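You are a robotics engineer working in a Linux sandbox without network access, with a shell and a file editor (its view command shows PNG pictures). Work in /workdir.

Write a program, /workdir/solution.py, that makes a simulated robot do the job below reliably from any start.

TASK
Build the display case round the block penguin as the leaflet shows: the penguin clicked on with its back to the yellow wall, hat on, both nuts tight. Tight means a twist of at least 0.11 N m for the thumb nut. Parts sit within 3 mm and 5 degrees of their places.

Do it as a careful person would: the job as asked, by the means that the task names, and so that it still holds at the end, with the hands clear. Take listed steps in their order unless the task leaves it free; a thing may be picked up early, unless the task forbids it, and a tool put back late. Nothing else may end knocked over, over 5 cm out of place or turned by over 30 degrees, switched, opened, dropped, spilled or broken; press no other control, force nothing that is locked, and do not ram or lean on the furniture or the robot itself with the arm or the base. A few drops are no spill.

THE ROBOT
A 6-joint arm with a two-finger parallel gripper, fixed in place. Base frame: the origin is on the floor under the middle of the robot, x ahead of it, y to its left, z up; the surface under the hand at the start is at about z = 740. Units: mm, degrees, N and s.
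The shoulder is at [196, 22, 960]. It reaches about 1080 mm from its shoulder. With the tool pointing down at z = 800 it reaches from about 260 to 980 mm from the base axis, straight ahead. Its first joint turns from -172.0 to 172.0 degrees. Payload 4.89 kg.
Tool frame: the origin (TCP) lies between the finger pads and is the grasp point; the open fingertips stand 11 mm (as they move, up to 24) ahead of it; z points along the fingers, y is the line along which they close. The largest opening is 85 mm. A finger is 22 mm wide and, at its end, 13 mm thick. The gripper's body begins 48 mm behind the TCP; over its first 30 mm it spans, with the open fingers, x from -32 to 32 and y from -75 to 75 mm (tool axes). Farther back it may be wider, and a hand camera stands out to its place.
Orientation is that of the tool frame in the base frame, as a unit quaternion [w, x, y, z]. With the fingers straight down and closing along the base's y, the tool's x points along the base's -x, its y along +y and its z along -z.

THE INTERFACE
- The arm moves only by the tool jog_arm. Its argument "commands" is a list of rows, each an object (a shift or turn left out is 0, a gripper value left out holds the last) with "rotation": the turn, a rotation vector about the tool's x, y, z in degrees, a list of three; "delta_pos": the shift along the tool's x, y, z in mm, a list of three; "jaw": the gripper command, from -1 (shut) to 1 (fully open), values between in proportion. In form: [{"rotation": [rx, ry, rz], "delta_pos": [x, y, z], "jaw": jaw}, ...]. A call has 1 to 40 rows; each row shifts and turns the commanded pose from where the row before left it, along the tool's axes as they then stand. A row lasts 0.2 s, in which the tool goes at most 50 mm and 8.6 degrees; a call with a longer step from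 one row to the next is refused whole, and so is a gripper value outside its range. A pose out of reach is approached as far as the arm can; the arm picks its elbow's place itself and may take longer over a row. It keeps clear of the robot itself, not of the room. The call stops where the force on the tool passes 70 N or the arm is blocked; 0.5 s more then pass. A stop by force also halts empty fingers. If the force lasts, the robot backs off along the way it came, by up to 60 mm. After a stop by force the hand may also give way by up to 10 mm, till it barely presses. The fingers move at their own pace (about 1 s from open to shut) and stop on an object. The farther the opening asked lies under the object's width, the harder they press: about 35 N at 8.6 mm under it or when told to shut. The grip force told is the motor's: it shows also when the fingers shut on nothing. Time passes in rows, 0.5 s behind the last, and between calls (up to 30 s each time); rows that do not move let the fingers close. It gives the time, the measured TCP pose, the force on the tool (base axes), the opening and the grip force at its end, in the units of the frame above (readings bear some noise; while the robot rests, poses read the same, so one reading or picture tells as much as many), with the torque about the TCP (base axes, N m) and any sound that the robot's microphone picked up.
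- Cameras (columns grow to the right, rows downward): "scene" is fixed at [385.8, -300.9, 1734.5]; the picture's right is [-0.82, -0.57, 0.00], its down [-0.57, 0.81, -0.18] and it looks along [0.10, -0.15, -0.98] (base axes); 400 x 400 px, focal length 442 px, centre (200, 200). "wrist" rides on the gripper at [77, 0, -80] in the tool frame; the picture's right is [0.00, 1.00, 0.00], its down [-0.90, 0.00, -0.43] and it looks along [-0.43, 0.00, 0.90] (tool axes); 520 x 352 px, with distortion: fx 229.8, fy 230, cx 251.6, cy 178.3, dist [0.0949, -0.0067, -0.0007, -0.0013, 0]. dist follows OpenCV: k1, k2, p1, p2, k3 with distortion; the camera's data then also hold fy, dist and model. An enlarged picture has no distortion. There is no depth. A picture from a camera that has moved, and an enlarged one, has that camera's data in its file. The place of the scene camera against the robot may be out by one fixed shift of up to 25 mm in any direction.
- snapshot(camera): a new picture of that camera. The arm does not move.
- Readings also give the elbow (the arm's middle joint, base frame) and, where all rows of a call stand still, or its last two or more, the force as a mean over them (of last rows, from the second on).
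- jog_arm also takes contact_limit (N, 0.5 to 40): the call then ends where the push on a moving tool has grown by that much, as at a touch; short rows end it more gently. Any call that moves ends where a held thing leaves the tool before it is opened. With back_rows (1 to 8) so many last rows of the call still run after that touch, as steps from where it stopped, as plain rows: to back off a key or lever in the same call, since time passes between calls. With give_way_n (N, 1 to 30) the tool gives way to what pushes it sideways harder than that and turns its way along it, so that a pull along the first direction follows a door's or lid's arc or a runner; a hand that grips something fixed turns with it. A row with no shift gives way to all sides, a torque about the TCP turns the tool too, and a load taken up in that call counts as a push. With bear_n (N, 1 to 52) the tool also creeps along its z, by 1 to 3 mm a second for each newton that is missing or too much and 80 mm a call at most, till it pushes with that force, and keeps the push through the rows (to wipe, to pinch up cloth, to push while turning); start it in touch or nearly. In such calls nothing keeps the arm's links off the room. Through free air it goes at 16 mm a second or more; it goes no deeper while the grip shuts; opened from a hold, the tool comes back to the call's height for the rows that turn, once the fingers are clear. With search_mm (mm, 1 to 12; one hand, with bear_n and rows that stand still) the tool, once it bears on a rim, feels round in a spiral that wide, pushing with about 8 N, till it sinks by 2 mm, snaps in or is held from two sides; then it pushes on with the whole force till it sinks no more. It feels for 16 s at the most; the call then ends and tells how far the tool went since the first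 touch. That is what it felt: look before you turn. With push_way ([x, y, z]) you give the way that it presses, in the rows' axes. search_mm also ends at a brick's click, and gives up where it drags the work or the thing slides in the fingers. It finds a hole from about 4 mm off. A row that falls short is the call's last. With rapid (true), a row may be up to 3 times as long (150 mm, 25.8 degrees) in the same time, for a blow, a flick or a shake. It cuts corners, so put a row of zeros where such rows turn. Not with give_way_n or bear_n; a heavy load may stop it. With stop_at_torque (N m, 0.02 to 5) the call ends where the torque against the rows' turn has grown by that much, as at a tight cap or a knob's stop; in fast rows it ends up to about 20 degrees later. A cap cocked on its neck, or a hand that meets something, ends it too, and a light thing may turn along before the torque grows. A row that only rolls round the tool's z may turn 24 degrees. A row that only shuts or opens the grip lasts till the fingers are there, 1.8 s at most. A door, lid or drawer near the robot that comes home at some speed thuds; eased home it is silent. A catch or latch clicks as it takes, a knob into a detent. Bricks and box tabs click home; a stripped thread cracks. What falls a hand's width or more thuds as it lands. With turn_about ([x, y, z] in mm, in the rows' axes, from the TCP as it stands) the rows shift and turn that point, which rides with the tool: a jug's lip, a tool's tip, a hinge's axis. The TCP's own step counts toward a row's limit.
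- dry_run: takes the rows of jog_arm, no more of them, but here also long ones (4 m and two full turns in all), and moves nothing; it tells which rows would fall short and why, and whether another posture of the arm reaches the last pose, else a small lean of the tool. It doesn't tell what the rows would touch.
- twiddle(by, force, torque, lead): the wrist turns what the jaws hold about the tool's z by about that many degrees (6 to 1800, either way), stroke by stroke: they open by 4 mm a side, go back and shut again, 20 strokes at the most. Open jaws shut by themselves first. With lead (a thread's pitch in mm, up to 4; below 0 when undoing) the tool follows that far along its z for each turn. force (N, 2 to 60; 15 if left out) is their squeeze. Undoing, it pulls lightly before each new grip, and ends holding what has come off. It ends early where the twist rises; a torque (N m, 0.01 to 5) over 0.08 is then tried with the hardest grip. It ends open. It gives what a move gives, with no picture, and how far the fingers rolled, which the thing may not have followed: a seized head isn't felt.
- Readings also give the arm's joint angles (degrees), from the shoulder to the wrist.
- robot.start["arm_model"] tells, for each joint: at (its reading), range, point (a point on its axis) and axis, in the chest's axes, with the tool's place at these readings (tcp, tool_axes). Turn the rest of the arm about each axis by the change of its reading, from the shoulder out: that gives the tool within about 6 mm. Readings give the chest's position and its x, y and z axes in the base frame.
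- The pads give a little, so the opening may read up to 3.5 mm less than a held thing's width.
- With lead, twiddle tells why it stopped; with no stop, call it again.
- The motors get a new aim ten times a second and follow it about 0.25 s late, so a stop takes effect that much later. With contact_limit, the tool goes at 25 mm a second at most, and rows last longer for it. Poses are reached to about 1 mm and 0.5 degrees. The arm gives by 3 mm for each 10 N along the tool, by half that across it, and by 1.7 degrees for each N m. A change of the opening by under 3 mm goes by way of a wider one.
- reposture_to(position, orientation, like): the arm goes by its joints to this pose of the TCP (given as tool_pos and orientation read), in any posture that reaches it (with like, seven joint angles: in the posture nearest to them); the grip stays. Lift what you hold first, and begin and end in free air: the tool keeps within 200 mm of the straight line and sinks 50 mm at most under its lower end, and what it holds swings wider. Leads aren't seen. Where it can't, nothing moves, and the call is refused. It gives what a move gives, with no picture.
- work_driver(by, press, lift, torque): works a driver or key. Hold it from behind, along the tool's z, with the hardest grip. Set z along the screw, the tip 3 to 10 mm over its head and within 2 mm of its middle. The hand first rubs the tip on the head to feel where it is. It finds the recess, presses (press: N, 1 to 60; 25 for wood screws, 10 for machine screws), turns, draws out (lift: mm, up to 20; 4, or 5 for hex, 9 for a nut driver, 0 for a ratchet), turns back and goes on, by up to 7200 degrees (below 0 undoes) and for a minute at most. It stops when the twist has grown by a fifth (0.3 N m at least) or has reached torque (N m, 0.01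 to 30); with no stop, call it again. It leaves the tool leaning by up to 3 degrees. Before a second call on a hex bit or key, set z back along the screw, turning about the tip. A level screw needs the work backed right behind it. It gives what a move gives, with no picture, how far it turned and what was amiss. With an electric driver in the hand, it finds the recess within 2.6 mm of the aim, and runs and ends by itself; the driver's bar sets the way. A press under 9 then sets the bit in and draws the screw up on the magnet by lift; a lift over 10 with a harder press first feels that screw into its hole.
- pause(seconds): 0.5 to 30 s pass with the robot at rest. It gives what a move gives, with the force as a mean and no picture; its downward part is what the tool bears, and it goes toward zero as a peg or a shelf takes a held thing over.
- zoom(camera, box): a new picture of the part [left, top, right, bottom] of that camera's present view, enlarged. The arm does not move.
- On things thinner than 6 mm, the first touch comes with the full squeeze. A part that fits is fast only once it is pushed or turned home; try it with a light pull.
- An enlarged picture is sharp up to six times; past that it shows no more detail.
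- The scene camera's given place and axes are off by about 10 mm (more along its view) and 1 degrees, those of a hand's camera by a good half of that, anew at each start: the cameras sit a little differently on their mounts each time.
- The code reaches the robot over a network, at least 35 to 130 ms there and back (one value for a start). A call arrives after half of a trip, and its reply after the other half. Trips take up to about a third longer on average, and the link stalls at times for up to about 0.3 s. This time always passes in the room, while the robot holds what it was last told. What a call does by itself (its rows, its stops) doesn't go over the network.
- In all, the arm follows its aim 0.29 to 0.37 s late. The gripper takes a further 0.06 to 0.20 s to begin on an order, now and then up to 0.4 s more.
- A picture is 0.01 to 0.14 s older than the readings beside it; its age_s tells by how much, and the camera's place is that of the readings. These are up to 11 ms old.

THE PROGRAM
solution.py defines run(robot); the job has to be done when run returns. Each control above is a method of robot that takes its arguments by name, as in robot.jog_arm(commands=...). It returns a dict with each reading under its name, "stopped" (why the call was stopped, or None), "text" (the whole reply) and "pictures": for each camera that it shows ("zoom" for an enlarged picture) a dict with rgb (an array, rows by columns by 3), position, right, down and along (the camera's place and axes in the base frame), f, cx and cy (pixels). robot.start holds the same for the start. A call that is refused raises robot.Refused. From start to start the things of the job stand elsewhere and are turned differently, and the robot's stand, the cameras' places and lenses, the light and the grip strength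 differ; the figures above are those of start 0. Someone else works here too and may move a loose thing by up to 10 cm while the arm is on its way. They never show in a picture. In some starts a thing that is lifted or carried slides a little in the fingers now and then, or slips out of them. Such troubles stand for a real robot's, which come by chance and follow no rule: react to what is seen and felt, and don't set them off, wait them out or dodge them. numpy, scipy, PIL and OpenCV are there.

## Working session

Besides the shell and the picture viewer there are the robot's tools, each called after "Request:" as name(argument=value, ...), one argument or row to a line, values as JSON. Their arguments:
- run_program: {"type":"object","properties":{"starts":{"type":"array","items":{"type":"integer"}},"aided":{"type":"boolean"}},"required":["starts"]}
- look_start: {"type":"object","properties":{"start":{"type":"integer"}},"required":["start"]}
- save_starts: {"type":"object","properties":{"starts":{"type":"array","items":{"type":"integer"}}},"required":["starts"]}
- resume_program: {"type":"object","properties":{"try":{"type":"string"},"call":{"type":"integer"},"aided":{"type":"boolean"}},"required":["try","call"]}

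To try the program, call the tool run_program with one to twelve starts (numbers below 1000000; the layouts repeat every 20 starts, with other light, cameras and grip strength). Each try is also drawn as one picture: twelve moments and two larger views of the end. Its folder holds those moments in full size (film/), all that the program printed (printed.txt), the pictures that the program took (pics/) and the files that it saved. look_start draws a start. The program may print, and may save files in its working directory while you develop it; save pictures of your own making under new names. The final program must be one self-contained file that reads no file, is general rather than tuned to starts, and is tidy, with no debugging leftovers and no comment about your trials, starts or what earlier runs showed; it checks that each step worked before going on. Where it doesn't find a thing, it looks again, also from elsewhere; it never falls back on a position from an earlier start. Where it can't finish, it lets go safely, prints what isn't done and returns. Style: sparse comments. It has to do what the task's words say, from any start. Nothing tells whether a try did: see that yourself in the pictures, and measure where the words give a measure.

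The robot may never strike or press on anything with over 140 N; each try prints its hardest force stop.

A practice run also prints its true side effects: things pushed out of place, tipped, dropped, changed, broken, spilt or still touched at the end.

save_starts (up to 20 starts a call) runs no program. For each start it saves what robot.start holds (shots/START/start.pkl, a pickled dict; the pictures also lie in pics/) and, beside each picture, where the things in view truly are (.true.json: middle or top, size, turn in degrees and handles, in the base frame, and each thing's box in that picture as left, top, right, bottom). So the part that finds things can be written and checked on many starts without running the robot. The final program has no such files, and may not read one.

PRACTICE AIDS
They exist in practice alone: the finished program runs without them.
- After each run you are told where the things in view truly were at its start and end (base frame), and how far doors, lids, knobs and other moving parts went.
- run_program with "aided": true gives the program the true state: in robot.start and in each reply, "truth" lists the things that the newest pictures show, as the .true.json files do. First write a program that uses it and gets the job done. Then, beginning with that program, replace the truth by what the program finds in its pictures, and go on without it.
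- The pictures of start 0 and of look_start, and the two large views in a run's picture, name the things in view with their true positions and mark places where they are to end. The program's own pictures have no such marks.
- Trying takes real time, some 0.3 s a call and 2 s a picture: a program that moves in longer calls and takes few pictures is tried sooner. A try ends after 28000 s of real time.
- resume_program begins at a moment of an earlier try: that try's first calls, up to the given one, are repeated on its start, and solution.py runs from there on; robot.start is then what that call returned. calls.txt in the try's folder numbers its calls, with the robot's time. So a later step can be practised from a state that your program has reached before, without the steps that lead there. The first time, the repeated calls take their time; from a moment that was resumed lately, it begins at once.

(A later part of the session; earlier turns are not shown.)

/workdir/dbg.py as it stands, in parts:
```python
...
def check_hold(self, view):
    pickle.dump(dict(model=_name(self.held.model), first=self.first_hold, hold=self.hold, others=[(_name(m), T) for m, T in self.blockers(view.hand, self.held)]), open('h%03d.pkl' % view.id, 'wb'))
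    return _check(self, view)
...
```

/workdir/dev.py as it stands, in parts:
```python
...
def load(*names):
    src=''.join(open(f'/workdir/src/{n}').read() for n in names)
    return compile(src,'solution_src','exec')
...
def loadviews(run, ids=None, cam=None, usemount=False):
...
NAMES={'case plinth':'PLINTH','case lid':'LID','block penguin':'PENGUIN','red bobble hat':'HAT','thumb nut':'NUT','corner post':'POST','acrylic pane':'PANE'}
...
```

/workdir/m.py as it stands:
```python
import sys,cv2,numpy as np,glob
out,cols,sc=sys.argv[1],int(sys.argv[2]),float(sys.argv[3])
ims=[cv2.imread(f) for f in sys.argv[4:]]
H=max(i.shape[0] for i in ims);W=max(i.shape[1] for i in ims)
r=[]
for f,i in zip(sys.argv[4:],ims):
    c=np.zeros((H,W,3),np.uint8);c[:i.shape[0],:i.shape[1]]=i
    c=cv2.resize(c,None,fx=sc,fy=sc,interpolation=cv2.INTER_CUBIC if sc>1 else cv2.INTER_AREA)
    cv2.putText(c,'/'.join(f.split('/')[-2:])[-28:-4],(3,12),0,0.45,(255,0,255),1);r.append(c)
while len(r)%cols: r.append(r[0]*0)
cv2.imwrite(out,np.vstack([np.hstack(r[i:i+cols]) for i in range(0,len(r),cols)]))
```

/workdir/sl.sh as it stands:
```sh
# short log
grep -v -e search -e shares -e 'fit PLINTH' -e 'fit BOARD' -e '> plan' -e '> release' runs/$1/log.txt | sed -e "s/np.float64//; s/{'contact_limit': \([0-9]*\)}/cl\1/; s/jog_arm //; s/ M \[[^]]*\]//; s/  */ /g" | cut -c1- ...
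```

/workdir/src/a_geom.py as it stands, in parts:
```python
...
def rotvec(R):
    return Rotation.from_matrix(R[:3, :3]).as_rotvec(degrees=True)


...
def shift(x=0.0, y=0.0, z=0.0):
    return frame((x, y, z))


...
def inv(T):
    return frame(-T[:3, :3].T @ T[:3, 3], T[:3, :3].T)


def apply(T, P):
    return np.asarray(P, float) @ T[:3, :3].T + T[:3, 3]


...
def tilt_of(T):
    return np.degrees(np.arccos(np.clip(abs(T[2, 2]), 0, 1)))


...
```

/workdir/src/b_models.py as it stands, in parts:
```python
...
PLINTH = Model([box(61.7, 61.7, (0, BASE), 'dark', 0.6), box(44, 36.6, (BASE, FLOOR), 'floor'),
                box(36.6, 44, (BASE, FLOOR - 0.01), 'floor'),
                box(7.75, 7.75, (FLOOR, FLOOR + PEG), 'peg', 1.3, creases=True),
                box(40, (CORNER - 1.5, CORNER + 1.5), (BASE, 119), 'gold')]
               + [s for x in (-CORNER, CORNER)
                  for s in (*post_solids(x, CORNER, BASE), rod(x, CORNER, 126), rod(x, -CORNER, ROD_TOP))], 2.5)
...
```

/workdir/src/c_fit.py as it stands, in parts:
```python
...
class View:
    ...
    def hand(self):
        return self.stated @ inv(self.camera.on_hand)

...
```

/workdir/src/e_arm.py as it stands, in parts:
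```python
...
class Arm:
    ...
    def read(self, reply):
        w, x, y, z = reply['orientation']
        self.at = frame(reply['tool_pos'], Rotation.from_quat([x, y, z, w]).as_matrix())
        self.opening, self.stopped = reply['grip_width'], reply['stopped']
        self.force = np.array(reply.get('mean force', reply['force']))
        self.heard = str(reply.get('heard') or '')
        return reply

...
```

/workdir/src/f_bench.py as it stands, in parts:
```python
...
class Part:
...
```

```bash
cd /workdir && python3 m.py /tmp/a.jpg 3 0.66 runs/019_start22/f129_PLINTH.jpg runs/019_start27/f118_PLINTH.jpg runs/019_start19/f115_PLINTH.jpg runs/019_start20/f089_PLINTH.jpg runs/019_start20/f090_PANE.jpg runs/019_start27/f074_PANE.jpg; sh sl.sh 019_start20 | grep -e f087 -e f088 -A4 | cut -c1-170 | head -8;  grep -e f087 -e f089 runs/019_start20/log.txt | cut -c1-200
```

```text
[245 562s] f087 check_hold PANE v [73] 0.90 n123 d [-0.1 0. 0. -0. 0. -0. ] at [ 432.7 -373.4 870.1] yaw 42.5 tilt 0.1 ERR [ 0.7 -0.5 -1.4] low -1.9 yaw 1 tilt 0
[247 570s] cl10 -> TOUCH [432.7, -373.1, 862.1] F [-0.7, 1.3, 1.1] w 3.0 24.4 
[247 570s] < insert cpu 5.1
[249 574s] > inspect right pane
[255 583s] f090 fit PANE v [74, 75] 0.73 n142 d [ 0.3 -0.2 3.4 0.3 -0.1 -0.1] at [ 433.1 -373.3 770. ] yaw 42.6 tilt 0.3 ERR [ 0.3 -0.5 2.5] low 2.0 yaw -0 tilt 0
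[245 562s] f087 check_hold PANE v [73] 0.90 n123 d [-0.1  0.   0.  -0.   0.  -0. ] at [ 432.7 -373.4  870.1] yaw 42.5 tilt 0.1 ERR [ 0.7 -0.5 -1.4] low -1.9 yaw 1 tilt 0
[255 583s] f089 fit PLINTH v [74, 75] 0.82 n1046 d [ 0.3  0.  -0.  -0.  -0.   0.1] at [ 463.9 -407.1  746.7] yaw 132.8 tilt 0.0 ERR [ 0.9 -0.1 -0.6] low -1.3 yaw -0 tilt 0[ WARN:0@0.030] global loadsave.cpp:275 findDecoder imread_('runs/019_start22/f129_PLINTH.jpg'): can't open/read file: check file path/integrity
[ WARN:0@0.030] global loadsave.cpp:275 findDecoder imread_('runs/019_start27/f118_PLINTH.jpg'): can't open/read file: check file path/integrity
[ WARN:0@0.031] global loadsave.cpp:275 findDecoder imread_('runs/019_start19/f115_PLINTH.jpg'): can't open/read file: check file path/integrity
Traceback (most recent call last):
  File "/workdir/m.py", line 4, in <module>
    H=max(i.shape[0] for i in ims);W=max(i.shape[1] for i in ims)
  File "/workdir/m.py", line 4, in <genexpr>
    H=max(i.shape[0] for i in ims);W=max(i.shape[1] for i in ims)
          ^^^^^^^
AttributeError: 'NoneType' object has no attribute 'shape'
```

View /tmp/a.jpg

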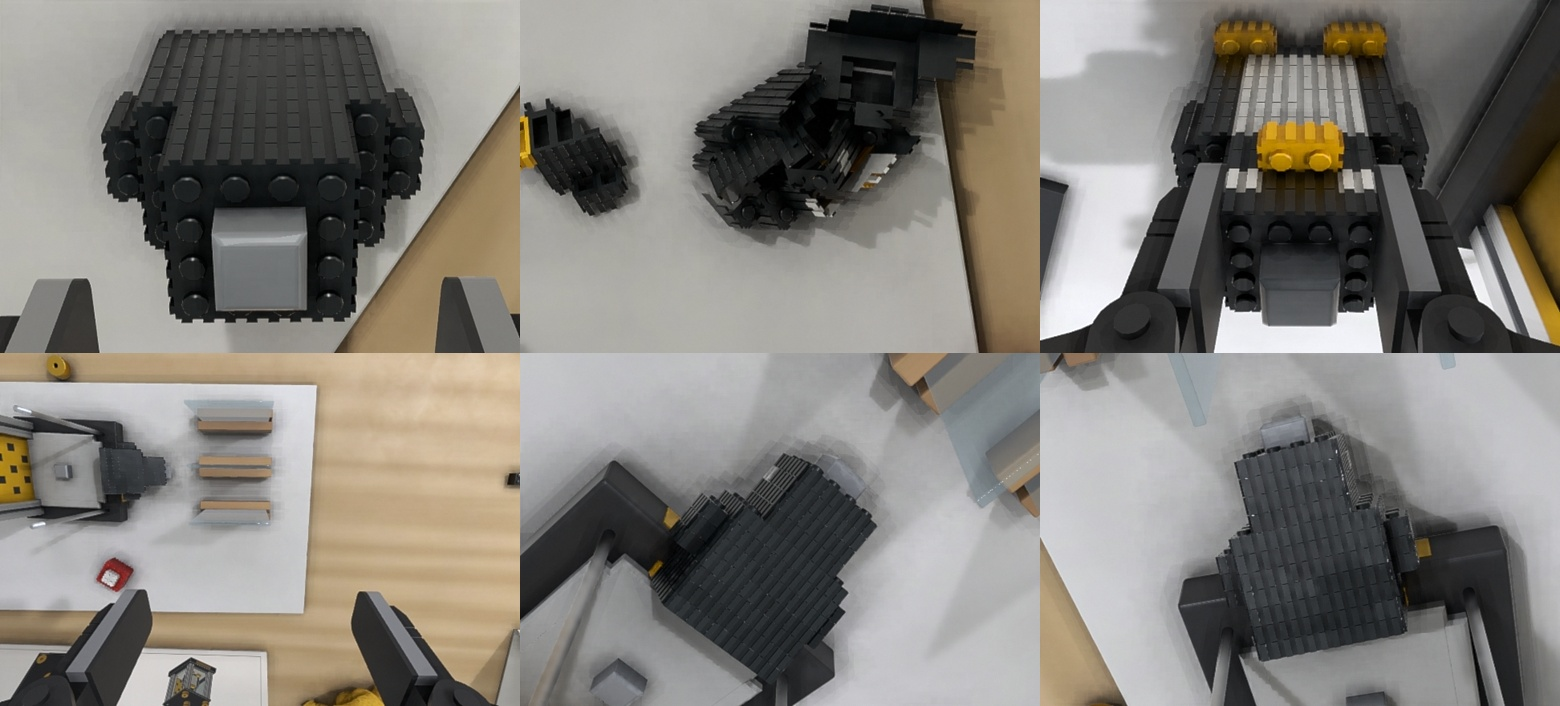

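```bash
cd /workdir && python3 m.py /tmp/b.jpg 3 0.66 runs/019_start22/f128*.jpg runs/019_start27/f117*.jpg runs/019_start19/f114*.jpg runs/019_start20/f089_PLINTH.jpg runs/019_start20/f090_PANE.jpg runs/019_start27/f074_PANE.jpg; ls runs/019_start22/f128* runs/019_start27/f117* runs/019_start19/f114*
```

```text
runs/019_start19/f114_NUT.jpg
runs/019_start22/f128_PLINTH.jpg
runs/019_start27/f117_NUT.jpg
```

View /tmp/b.jpg

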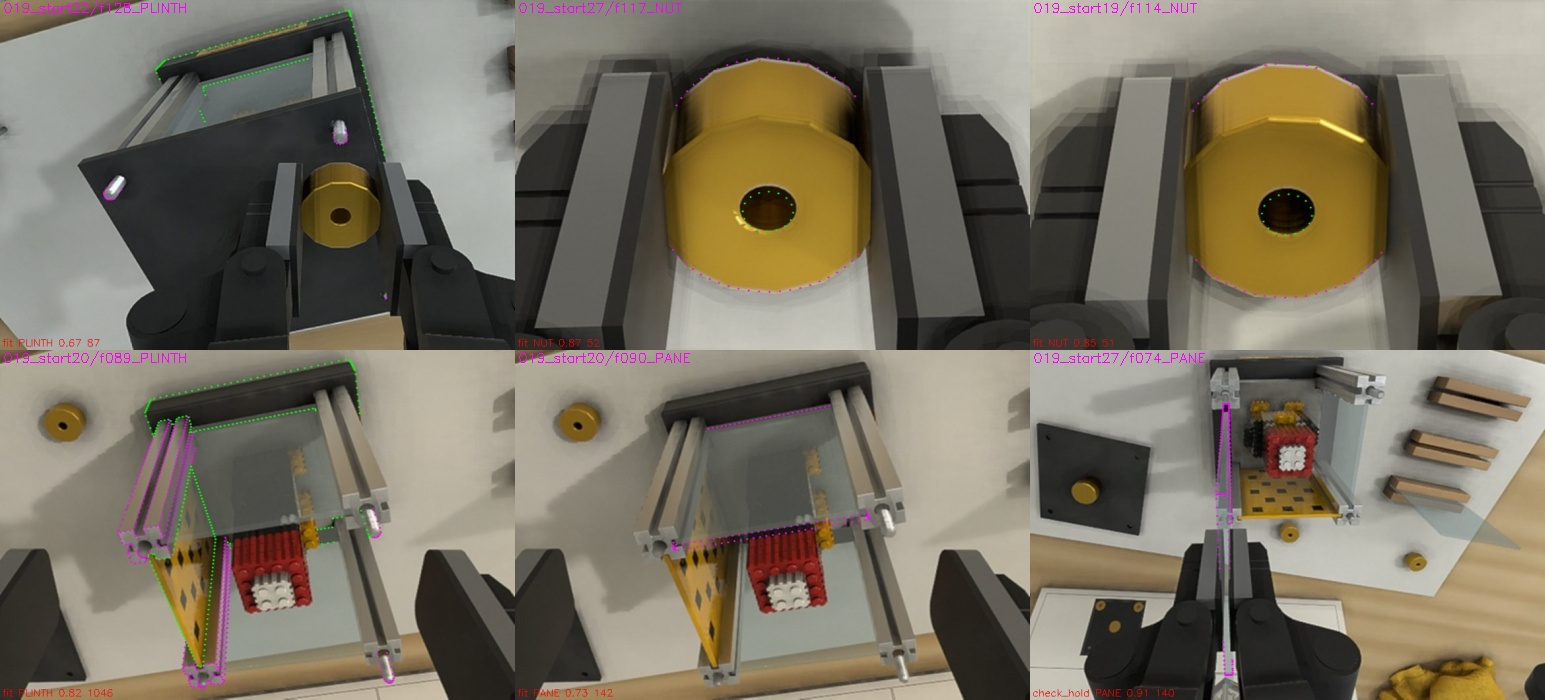

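```bash
cd /workdir && export OMP_NUM_THREADS=1 && cat > eh.py <<'EOF'
# offline check of check_hold, carried through each hold
from dev import *
import os,re,time
TN={v:k for k,v in NAMES.items()}
def series(run):
    out=[];last=None
    for f in sorted(glob.glob(f'/workdir/runs/{run}/h[0-9]*.pkl')):
        h=pickle.load(open(f,'rb'));h['id']=int(f[-7:-4])
        if last is None or not np.allclose(last,h['first']): out.append([])
        last=h['first'];out[-1].append(h)
    return out
def bias(run):
    E=[np.array(m.split(),float) for m in re.findall(r'fit PLINTH v \[\d+, \d+\] 0\.[789].*ERR \[(.*?)\]',open(f'/workdir/runs/{run}/log.txt').read())]
    return np.median(E,axis=0)-[0,0,.5] if E else np.array([0,0,-1.5])
class J(Job):
    def __init__(s): pass
    def blockers(s,hand,*w): return s.oth
def evaluate(runs,models,verbose=True):
  allE=[]
  for run in runs:
    b=bias(run)
    for S in series(run):
        name=S[0]['model']
        if name not in models: continue
        j=J();j.held=Part('x',globals()[name]);j.first_hold=j.hold=S[0]['first'];row=''
        for h in S[:4]:
            v=loadviews(run,[h['id']],usemount=True)[0];j.oth=[(globals()[n],T) for n,T in h['others']]
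            f=j.check_hold(v);T=v.hand@j.hold;c=apply(T,j.held.model.centre)
            ts=[t for t in v.truth or [] if t['name']==TN[name]]
            if not ts: continue
            t=min(ts,key=lambda t:np.linalg.norm(t['centre']-c));e=v.hand[:3,:3].T@(c-t['centre']-b)
            D=j.hold@inv(j.first_hold);D=shift(z=-8)@D@shift(z=8)
            row+=' | %.2f x%.1f z%.1f p%.1f e(%.1f %.1f %.1f t%.1f)'%(f.share,D[0,3],D[2,3],rotvec(D)[1],*e,tilt_of(T)-t['tilt']);allE.append([*e,tilt_of(T)-t['tilt']])
        if verbose: print(run[-7:],name[:4],S[0]['id'],row)
  E=np.array(allE);print('n',len(E),'mean',E.mean(0),'sd',E.std(0),'max',np.abs(E).max(0))
if __name__=='__main__':
    evaluate([os.path.basename(r) for p in sys.argv[2:] for r in sorted(glob.glob('/workdir/runs/'+p+'*'))],sys.argv[1].split(','))
EOF
(python3 eh.py PANE 019 > /tmp/o1 &  python3 eh.py PENGUIN,HAT,LID 019 > /tmp/o2; wait); cut -c1-175 /tmp/o1 /tmp/o2
```

```text
start19 PANE 58  | 0.92 x-0.0 z-0.0 p0.0 e(-0.3 0.2 0.3 t0.1) | 0.85 x-0.0 z-0.1 p0.0 e(-0.2 -0.1 0.5 t0.1)
start19 PANE 66  | 0.95 x-0.0 z-0.0 p-0.0 e(-0.4 -0.7 0.5 t0.1) | 0.95 x-0.0 z0.0 p-0.0 e(-0.8 -0.5 -0.3 t0.1) | 0.95 x0.0 z-0.0 p-0.0 e(-0.1 -1.1 -0.1 t0.3) | 0.94 x-0.0 z-0.
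start19 PANE 76  | 0.90 x0.0 z-0.0 p0.0 e(-0.9 -0.2 0.4 t0.2) | 0.86 x0.0 z-0.0 p0.0 e(-0.6 -0.1 0.5 t0.1)
start20 PANE 60  | 0.89 x0.0 z0.1 p-0.0 e(0.6 0.0 0.6 t0.2) | 0.94 x-0.0 z-1.4 p0.7 e(1.0 -0.0 -1.6 t0.6) | 0.94 x0.0 z-0.4 p1.5 e(1.3 0.0 -0.0 t1.0) | 0.82 x0.0 z-0.4 p1.5 e(
start20 PANE 70  | 0.93 x0.0 z0.0 p-0.0 e(0.2 -0.4 0.2 t0.2) | 0.95 x0.0 z0.1 p-0.0 e(-0.6 -0.1 1.2 t0.1) | 0.91 x0.0 z0.1 p-0.0 e(-0.1 -0.3 0.3 t0.1) | 0.90 x0.0 z0.1 p-0.1 e
start20 PANE 80  | 0.84 x-0.0 z-0.2 p-0.0 e(0.1 -0.4 1.1 t0.5) | 0.94 x-0.1 z-0.4 p-0.0 e(-0.3 -0.2 0.6 t0.2) | 0.93 x-0.1 z-0.5 p-0.1 e(0.1 -0.5 -0.1 t0.1)
start20 PANE 89  | 0.89 x-0.0 z-0.3 p-0.0 e(0.4 -0.3 -0.4 t0.4) | 0.89 x-0.0 z-0.3 p-0.0 e(-0.4 -0.6 -0.1 t0.2) | 0.92 x-0.1 z-0.2 p-0.1 e(0.7 -0.5 -0.0 t0.3)
start22 PANE 54  | 0.87 x0.0 z0.0 p0.0 e(-1.1 0.6 -0.4 t-0.7) | 0.88 x0.0 z0.1 p-0.0 e(-0.7 -0.1 0.1 t-0.7) | 0.81 x-0.0 z0.1 p-0.1 e(-1.4 0.4 -0.3 t0.2) | 0.87 x0.0 z0.2 p-0.
start22 PANE 64  | 0.91 x0.0 z0.1 p-0.0 e(-0.6 0.6 -0.2 t-0.7) | 0.89 x0.0 z0.2 p-0.0 e(-0.5 0.1 0.1 t-0.6) | 0.87 x0.0 z0.2 p-0.0 e(-1.0 0.4 -0.6 t0.2) | 0.88 x0.0 z0.2 p-0.0
start22 PANE 74  | 0.89 x-0.0 z-0.0 p0.0 e(0.4 -0.0 -0.1 t-0.5) | 0.86 x-0.0 z-0.1 p0.0 e(-0.0 0.5 -0.4 t0.2) | 0.90 x-0.0 z-0.1 p0.0 e(-0.1 0.1 0.1 t0.2) | 0.93 x-0.0 z-0.1 p
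start27 PANE 52  | 0.90 x-0.0 z0.2 p0.0 e(-0.4 1.1 -0.3 t0.3) | 0.86 x-0.0 z0.3 p0.0 e(-0.2 0.7 -0.5 t0.3) | 0.92 x-0.0 z0.2 p0.0 e(-0.0 0.3 -0.5 t0.3)
start27 PANE 61  | 0.91 x0.1 z2.0 p2.9 e(1.9 0.7 2.5 t3.0) | 0.88 x0.5 z1.7 p3.2 e(2.6 0.0 1.7 t-2.7) | 0.84 x0.5 z1.5 p3.2 e(2.4 0.4 2.1 t-2.8) | 0.87 x0.5 z1.6 p3.1 e(2.5 0.
start27 PANE 76  | 0.86 x0.0 z0.0 p-0.0 e(0.3 -0.2 -0.0 t0.3) | 0.88 x0.0 z0.0 p-0.1 e(0.6 0.1 -0.3 t0.4)
n 43 mean [ 0.09  0.03  0.21 -0.01] sd [0.96 0.44 0.76 0.94] max [2.58 1.1  2.5  3.  ]
start19 PENG 16  | 0.78 x-0.0 z-0.5 p-0.9 e(-0.3 -0.4 -0.7 t0.9) | 0.74 x-0.1 z0.9 p-2.3 e(-1.3 -0.8 1.4 t0.2) | 0.79 x-0.0 z0.9 p-2.3 e(-0.7 -0.9 0.6 t-1.8) | 0.79 x-0.0 z0.9
start19 HAT 34  | 0.74 x-0.0 z-0.1 p0.0 e(-0.1 -0.0 0.2 t0.2) | 0.75 x-0.0 z-0.2 p0.0 e(0.4 -0.1 -0.0 t0.2)
start19 LID 84  | 0.91 x0.0 z0.0 p0.0 e(-0.3 0.1 0.3 t0.2) | 0.92 x-0.0 z0.0 p0.0 e(-0.6 0.0 0.5 t0.2)
start20 PENG 24  | 0.76 x0.0 z0.0 p0.0 e(0.1 -0.7 0.1 t0.1) | 0.76 x-0.0 z-0.0 p-0.0 e(0.2 -0.9 0.2 t0.1) | 0.74 x-0.1 z-0.0 p-0.0 e(-0.1 -0.9 0.1 t0.1)
start20 HAT 33  | 0.62 x0.0 z-0.0 p0.0 e(0.7 -0.2 -0.1 t0.3) | 0.70 x0.0 z-0.1 p0.0 e(0.6 -0.7 0.0 t0.3) | 0.70 x0.0 z-0.1 p0.0 e(0.3 -0.5 -0.2 t0.3)
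start22 PENG 16  | 0.70 x-0.0 z0.1 p-0.0 e(0.6 0.3 0.2 t0.1) | 0.78 x-0.1 z0.3 p-0.9 e(-0.0 -0.0 0.0 t0.9) | 0.77 x-0.1 z0.3 p-0.9 e(-1.3 0.4 0.4 t-0.8)
start22 HAT 25  | 0.77 x0.0 z0.0 p0.0 e(-0.2 0.4 0.3 t0.4) | 0.75 x0.0 z0.0 p0.0 e(-0.8 0.8 -0.1 t0.3) | 0.77 x0.1 z0.0 p0.0 e(-0.9 0.8 -0.3 t0.4) | 0.79 x0.4 z-0.4 p0.2 e(-0.
start22 LID 84  | 0.89 x-0.0 z0.4 p-0.0 e(0.2 -0.0 -0.0 t0.2) | 0.91 x-0.1 z0.5 p-0.0 e(-0.1 0.2 0.5 t0.2) | 0.88 x-0.2 z0.5 p-0.1 e(-0.8 0.4 0.6 t0.2) | 0.88 x-0.2 z0.5 p-0.0
start27 PENG 16  | 0.76 x-0.0 z4.2 p-0.5 e(-1.6 0.7 0.4 t-0.4) | 0.87 x0.0 z4.3 p-0.5 e(-1.0 0.9 0.4 t0.2) | 0.85 x0.0 z4.3 p-0.5 e(-1.4 0.7 1.3 t0.2)
start27 HAT 25  | 0.64 x-0.0 z-0.1 p-0.0 e(0.1 0.1 -0.1 t0.5) | 0.63 x0.0 z-0.1 p0.0 e(0.4 -0.7 0.2 t0.3)
start27 LID 84  | 0.87 x-0.0 z0.0 p0.0 e(0.3 -0.6 0.6 t0.2) | 0.90 x-0.1 z0.1 p0.0 e(-0.3 -0.0 -0.2 t0.2) | 0.90 x-0.1 z0.1 p0.1 e(-0.2 -0.2 0.4 t-0.6)
n 33 mean [-0.34 -0.03  0.22  0.07] sd [0.65 0.54 0.43 0.58] max [1.61 0.94 1.41 1.85]
```

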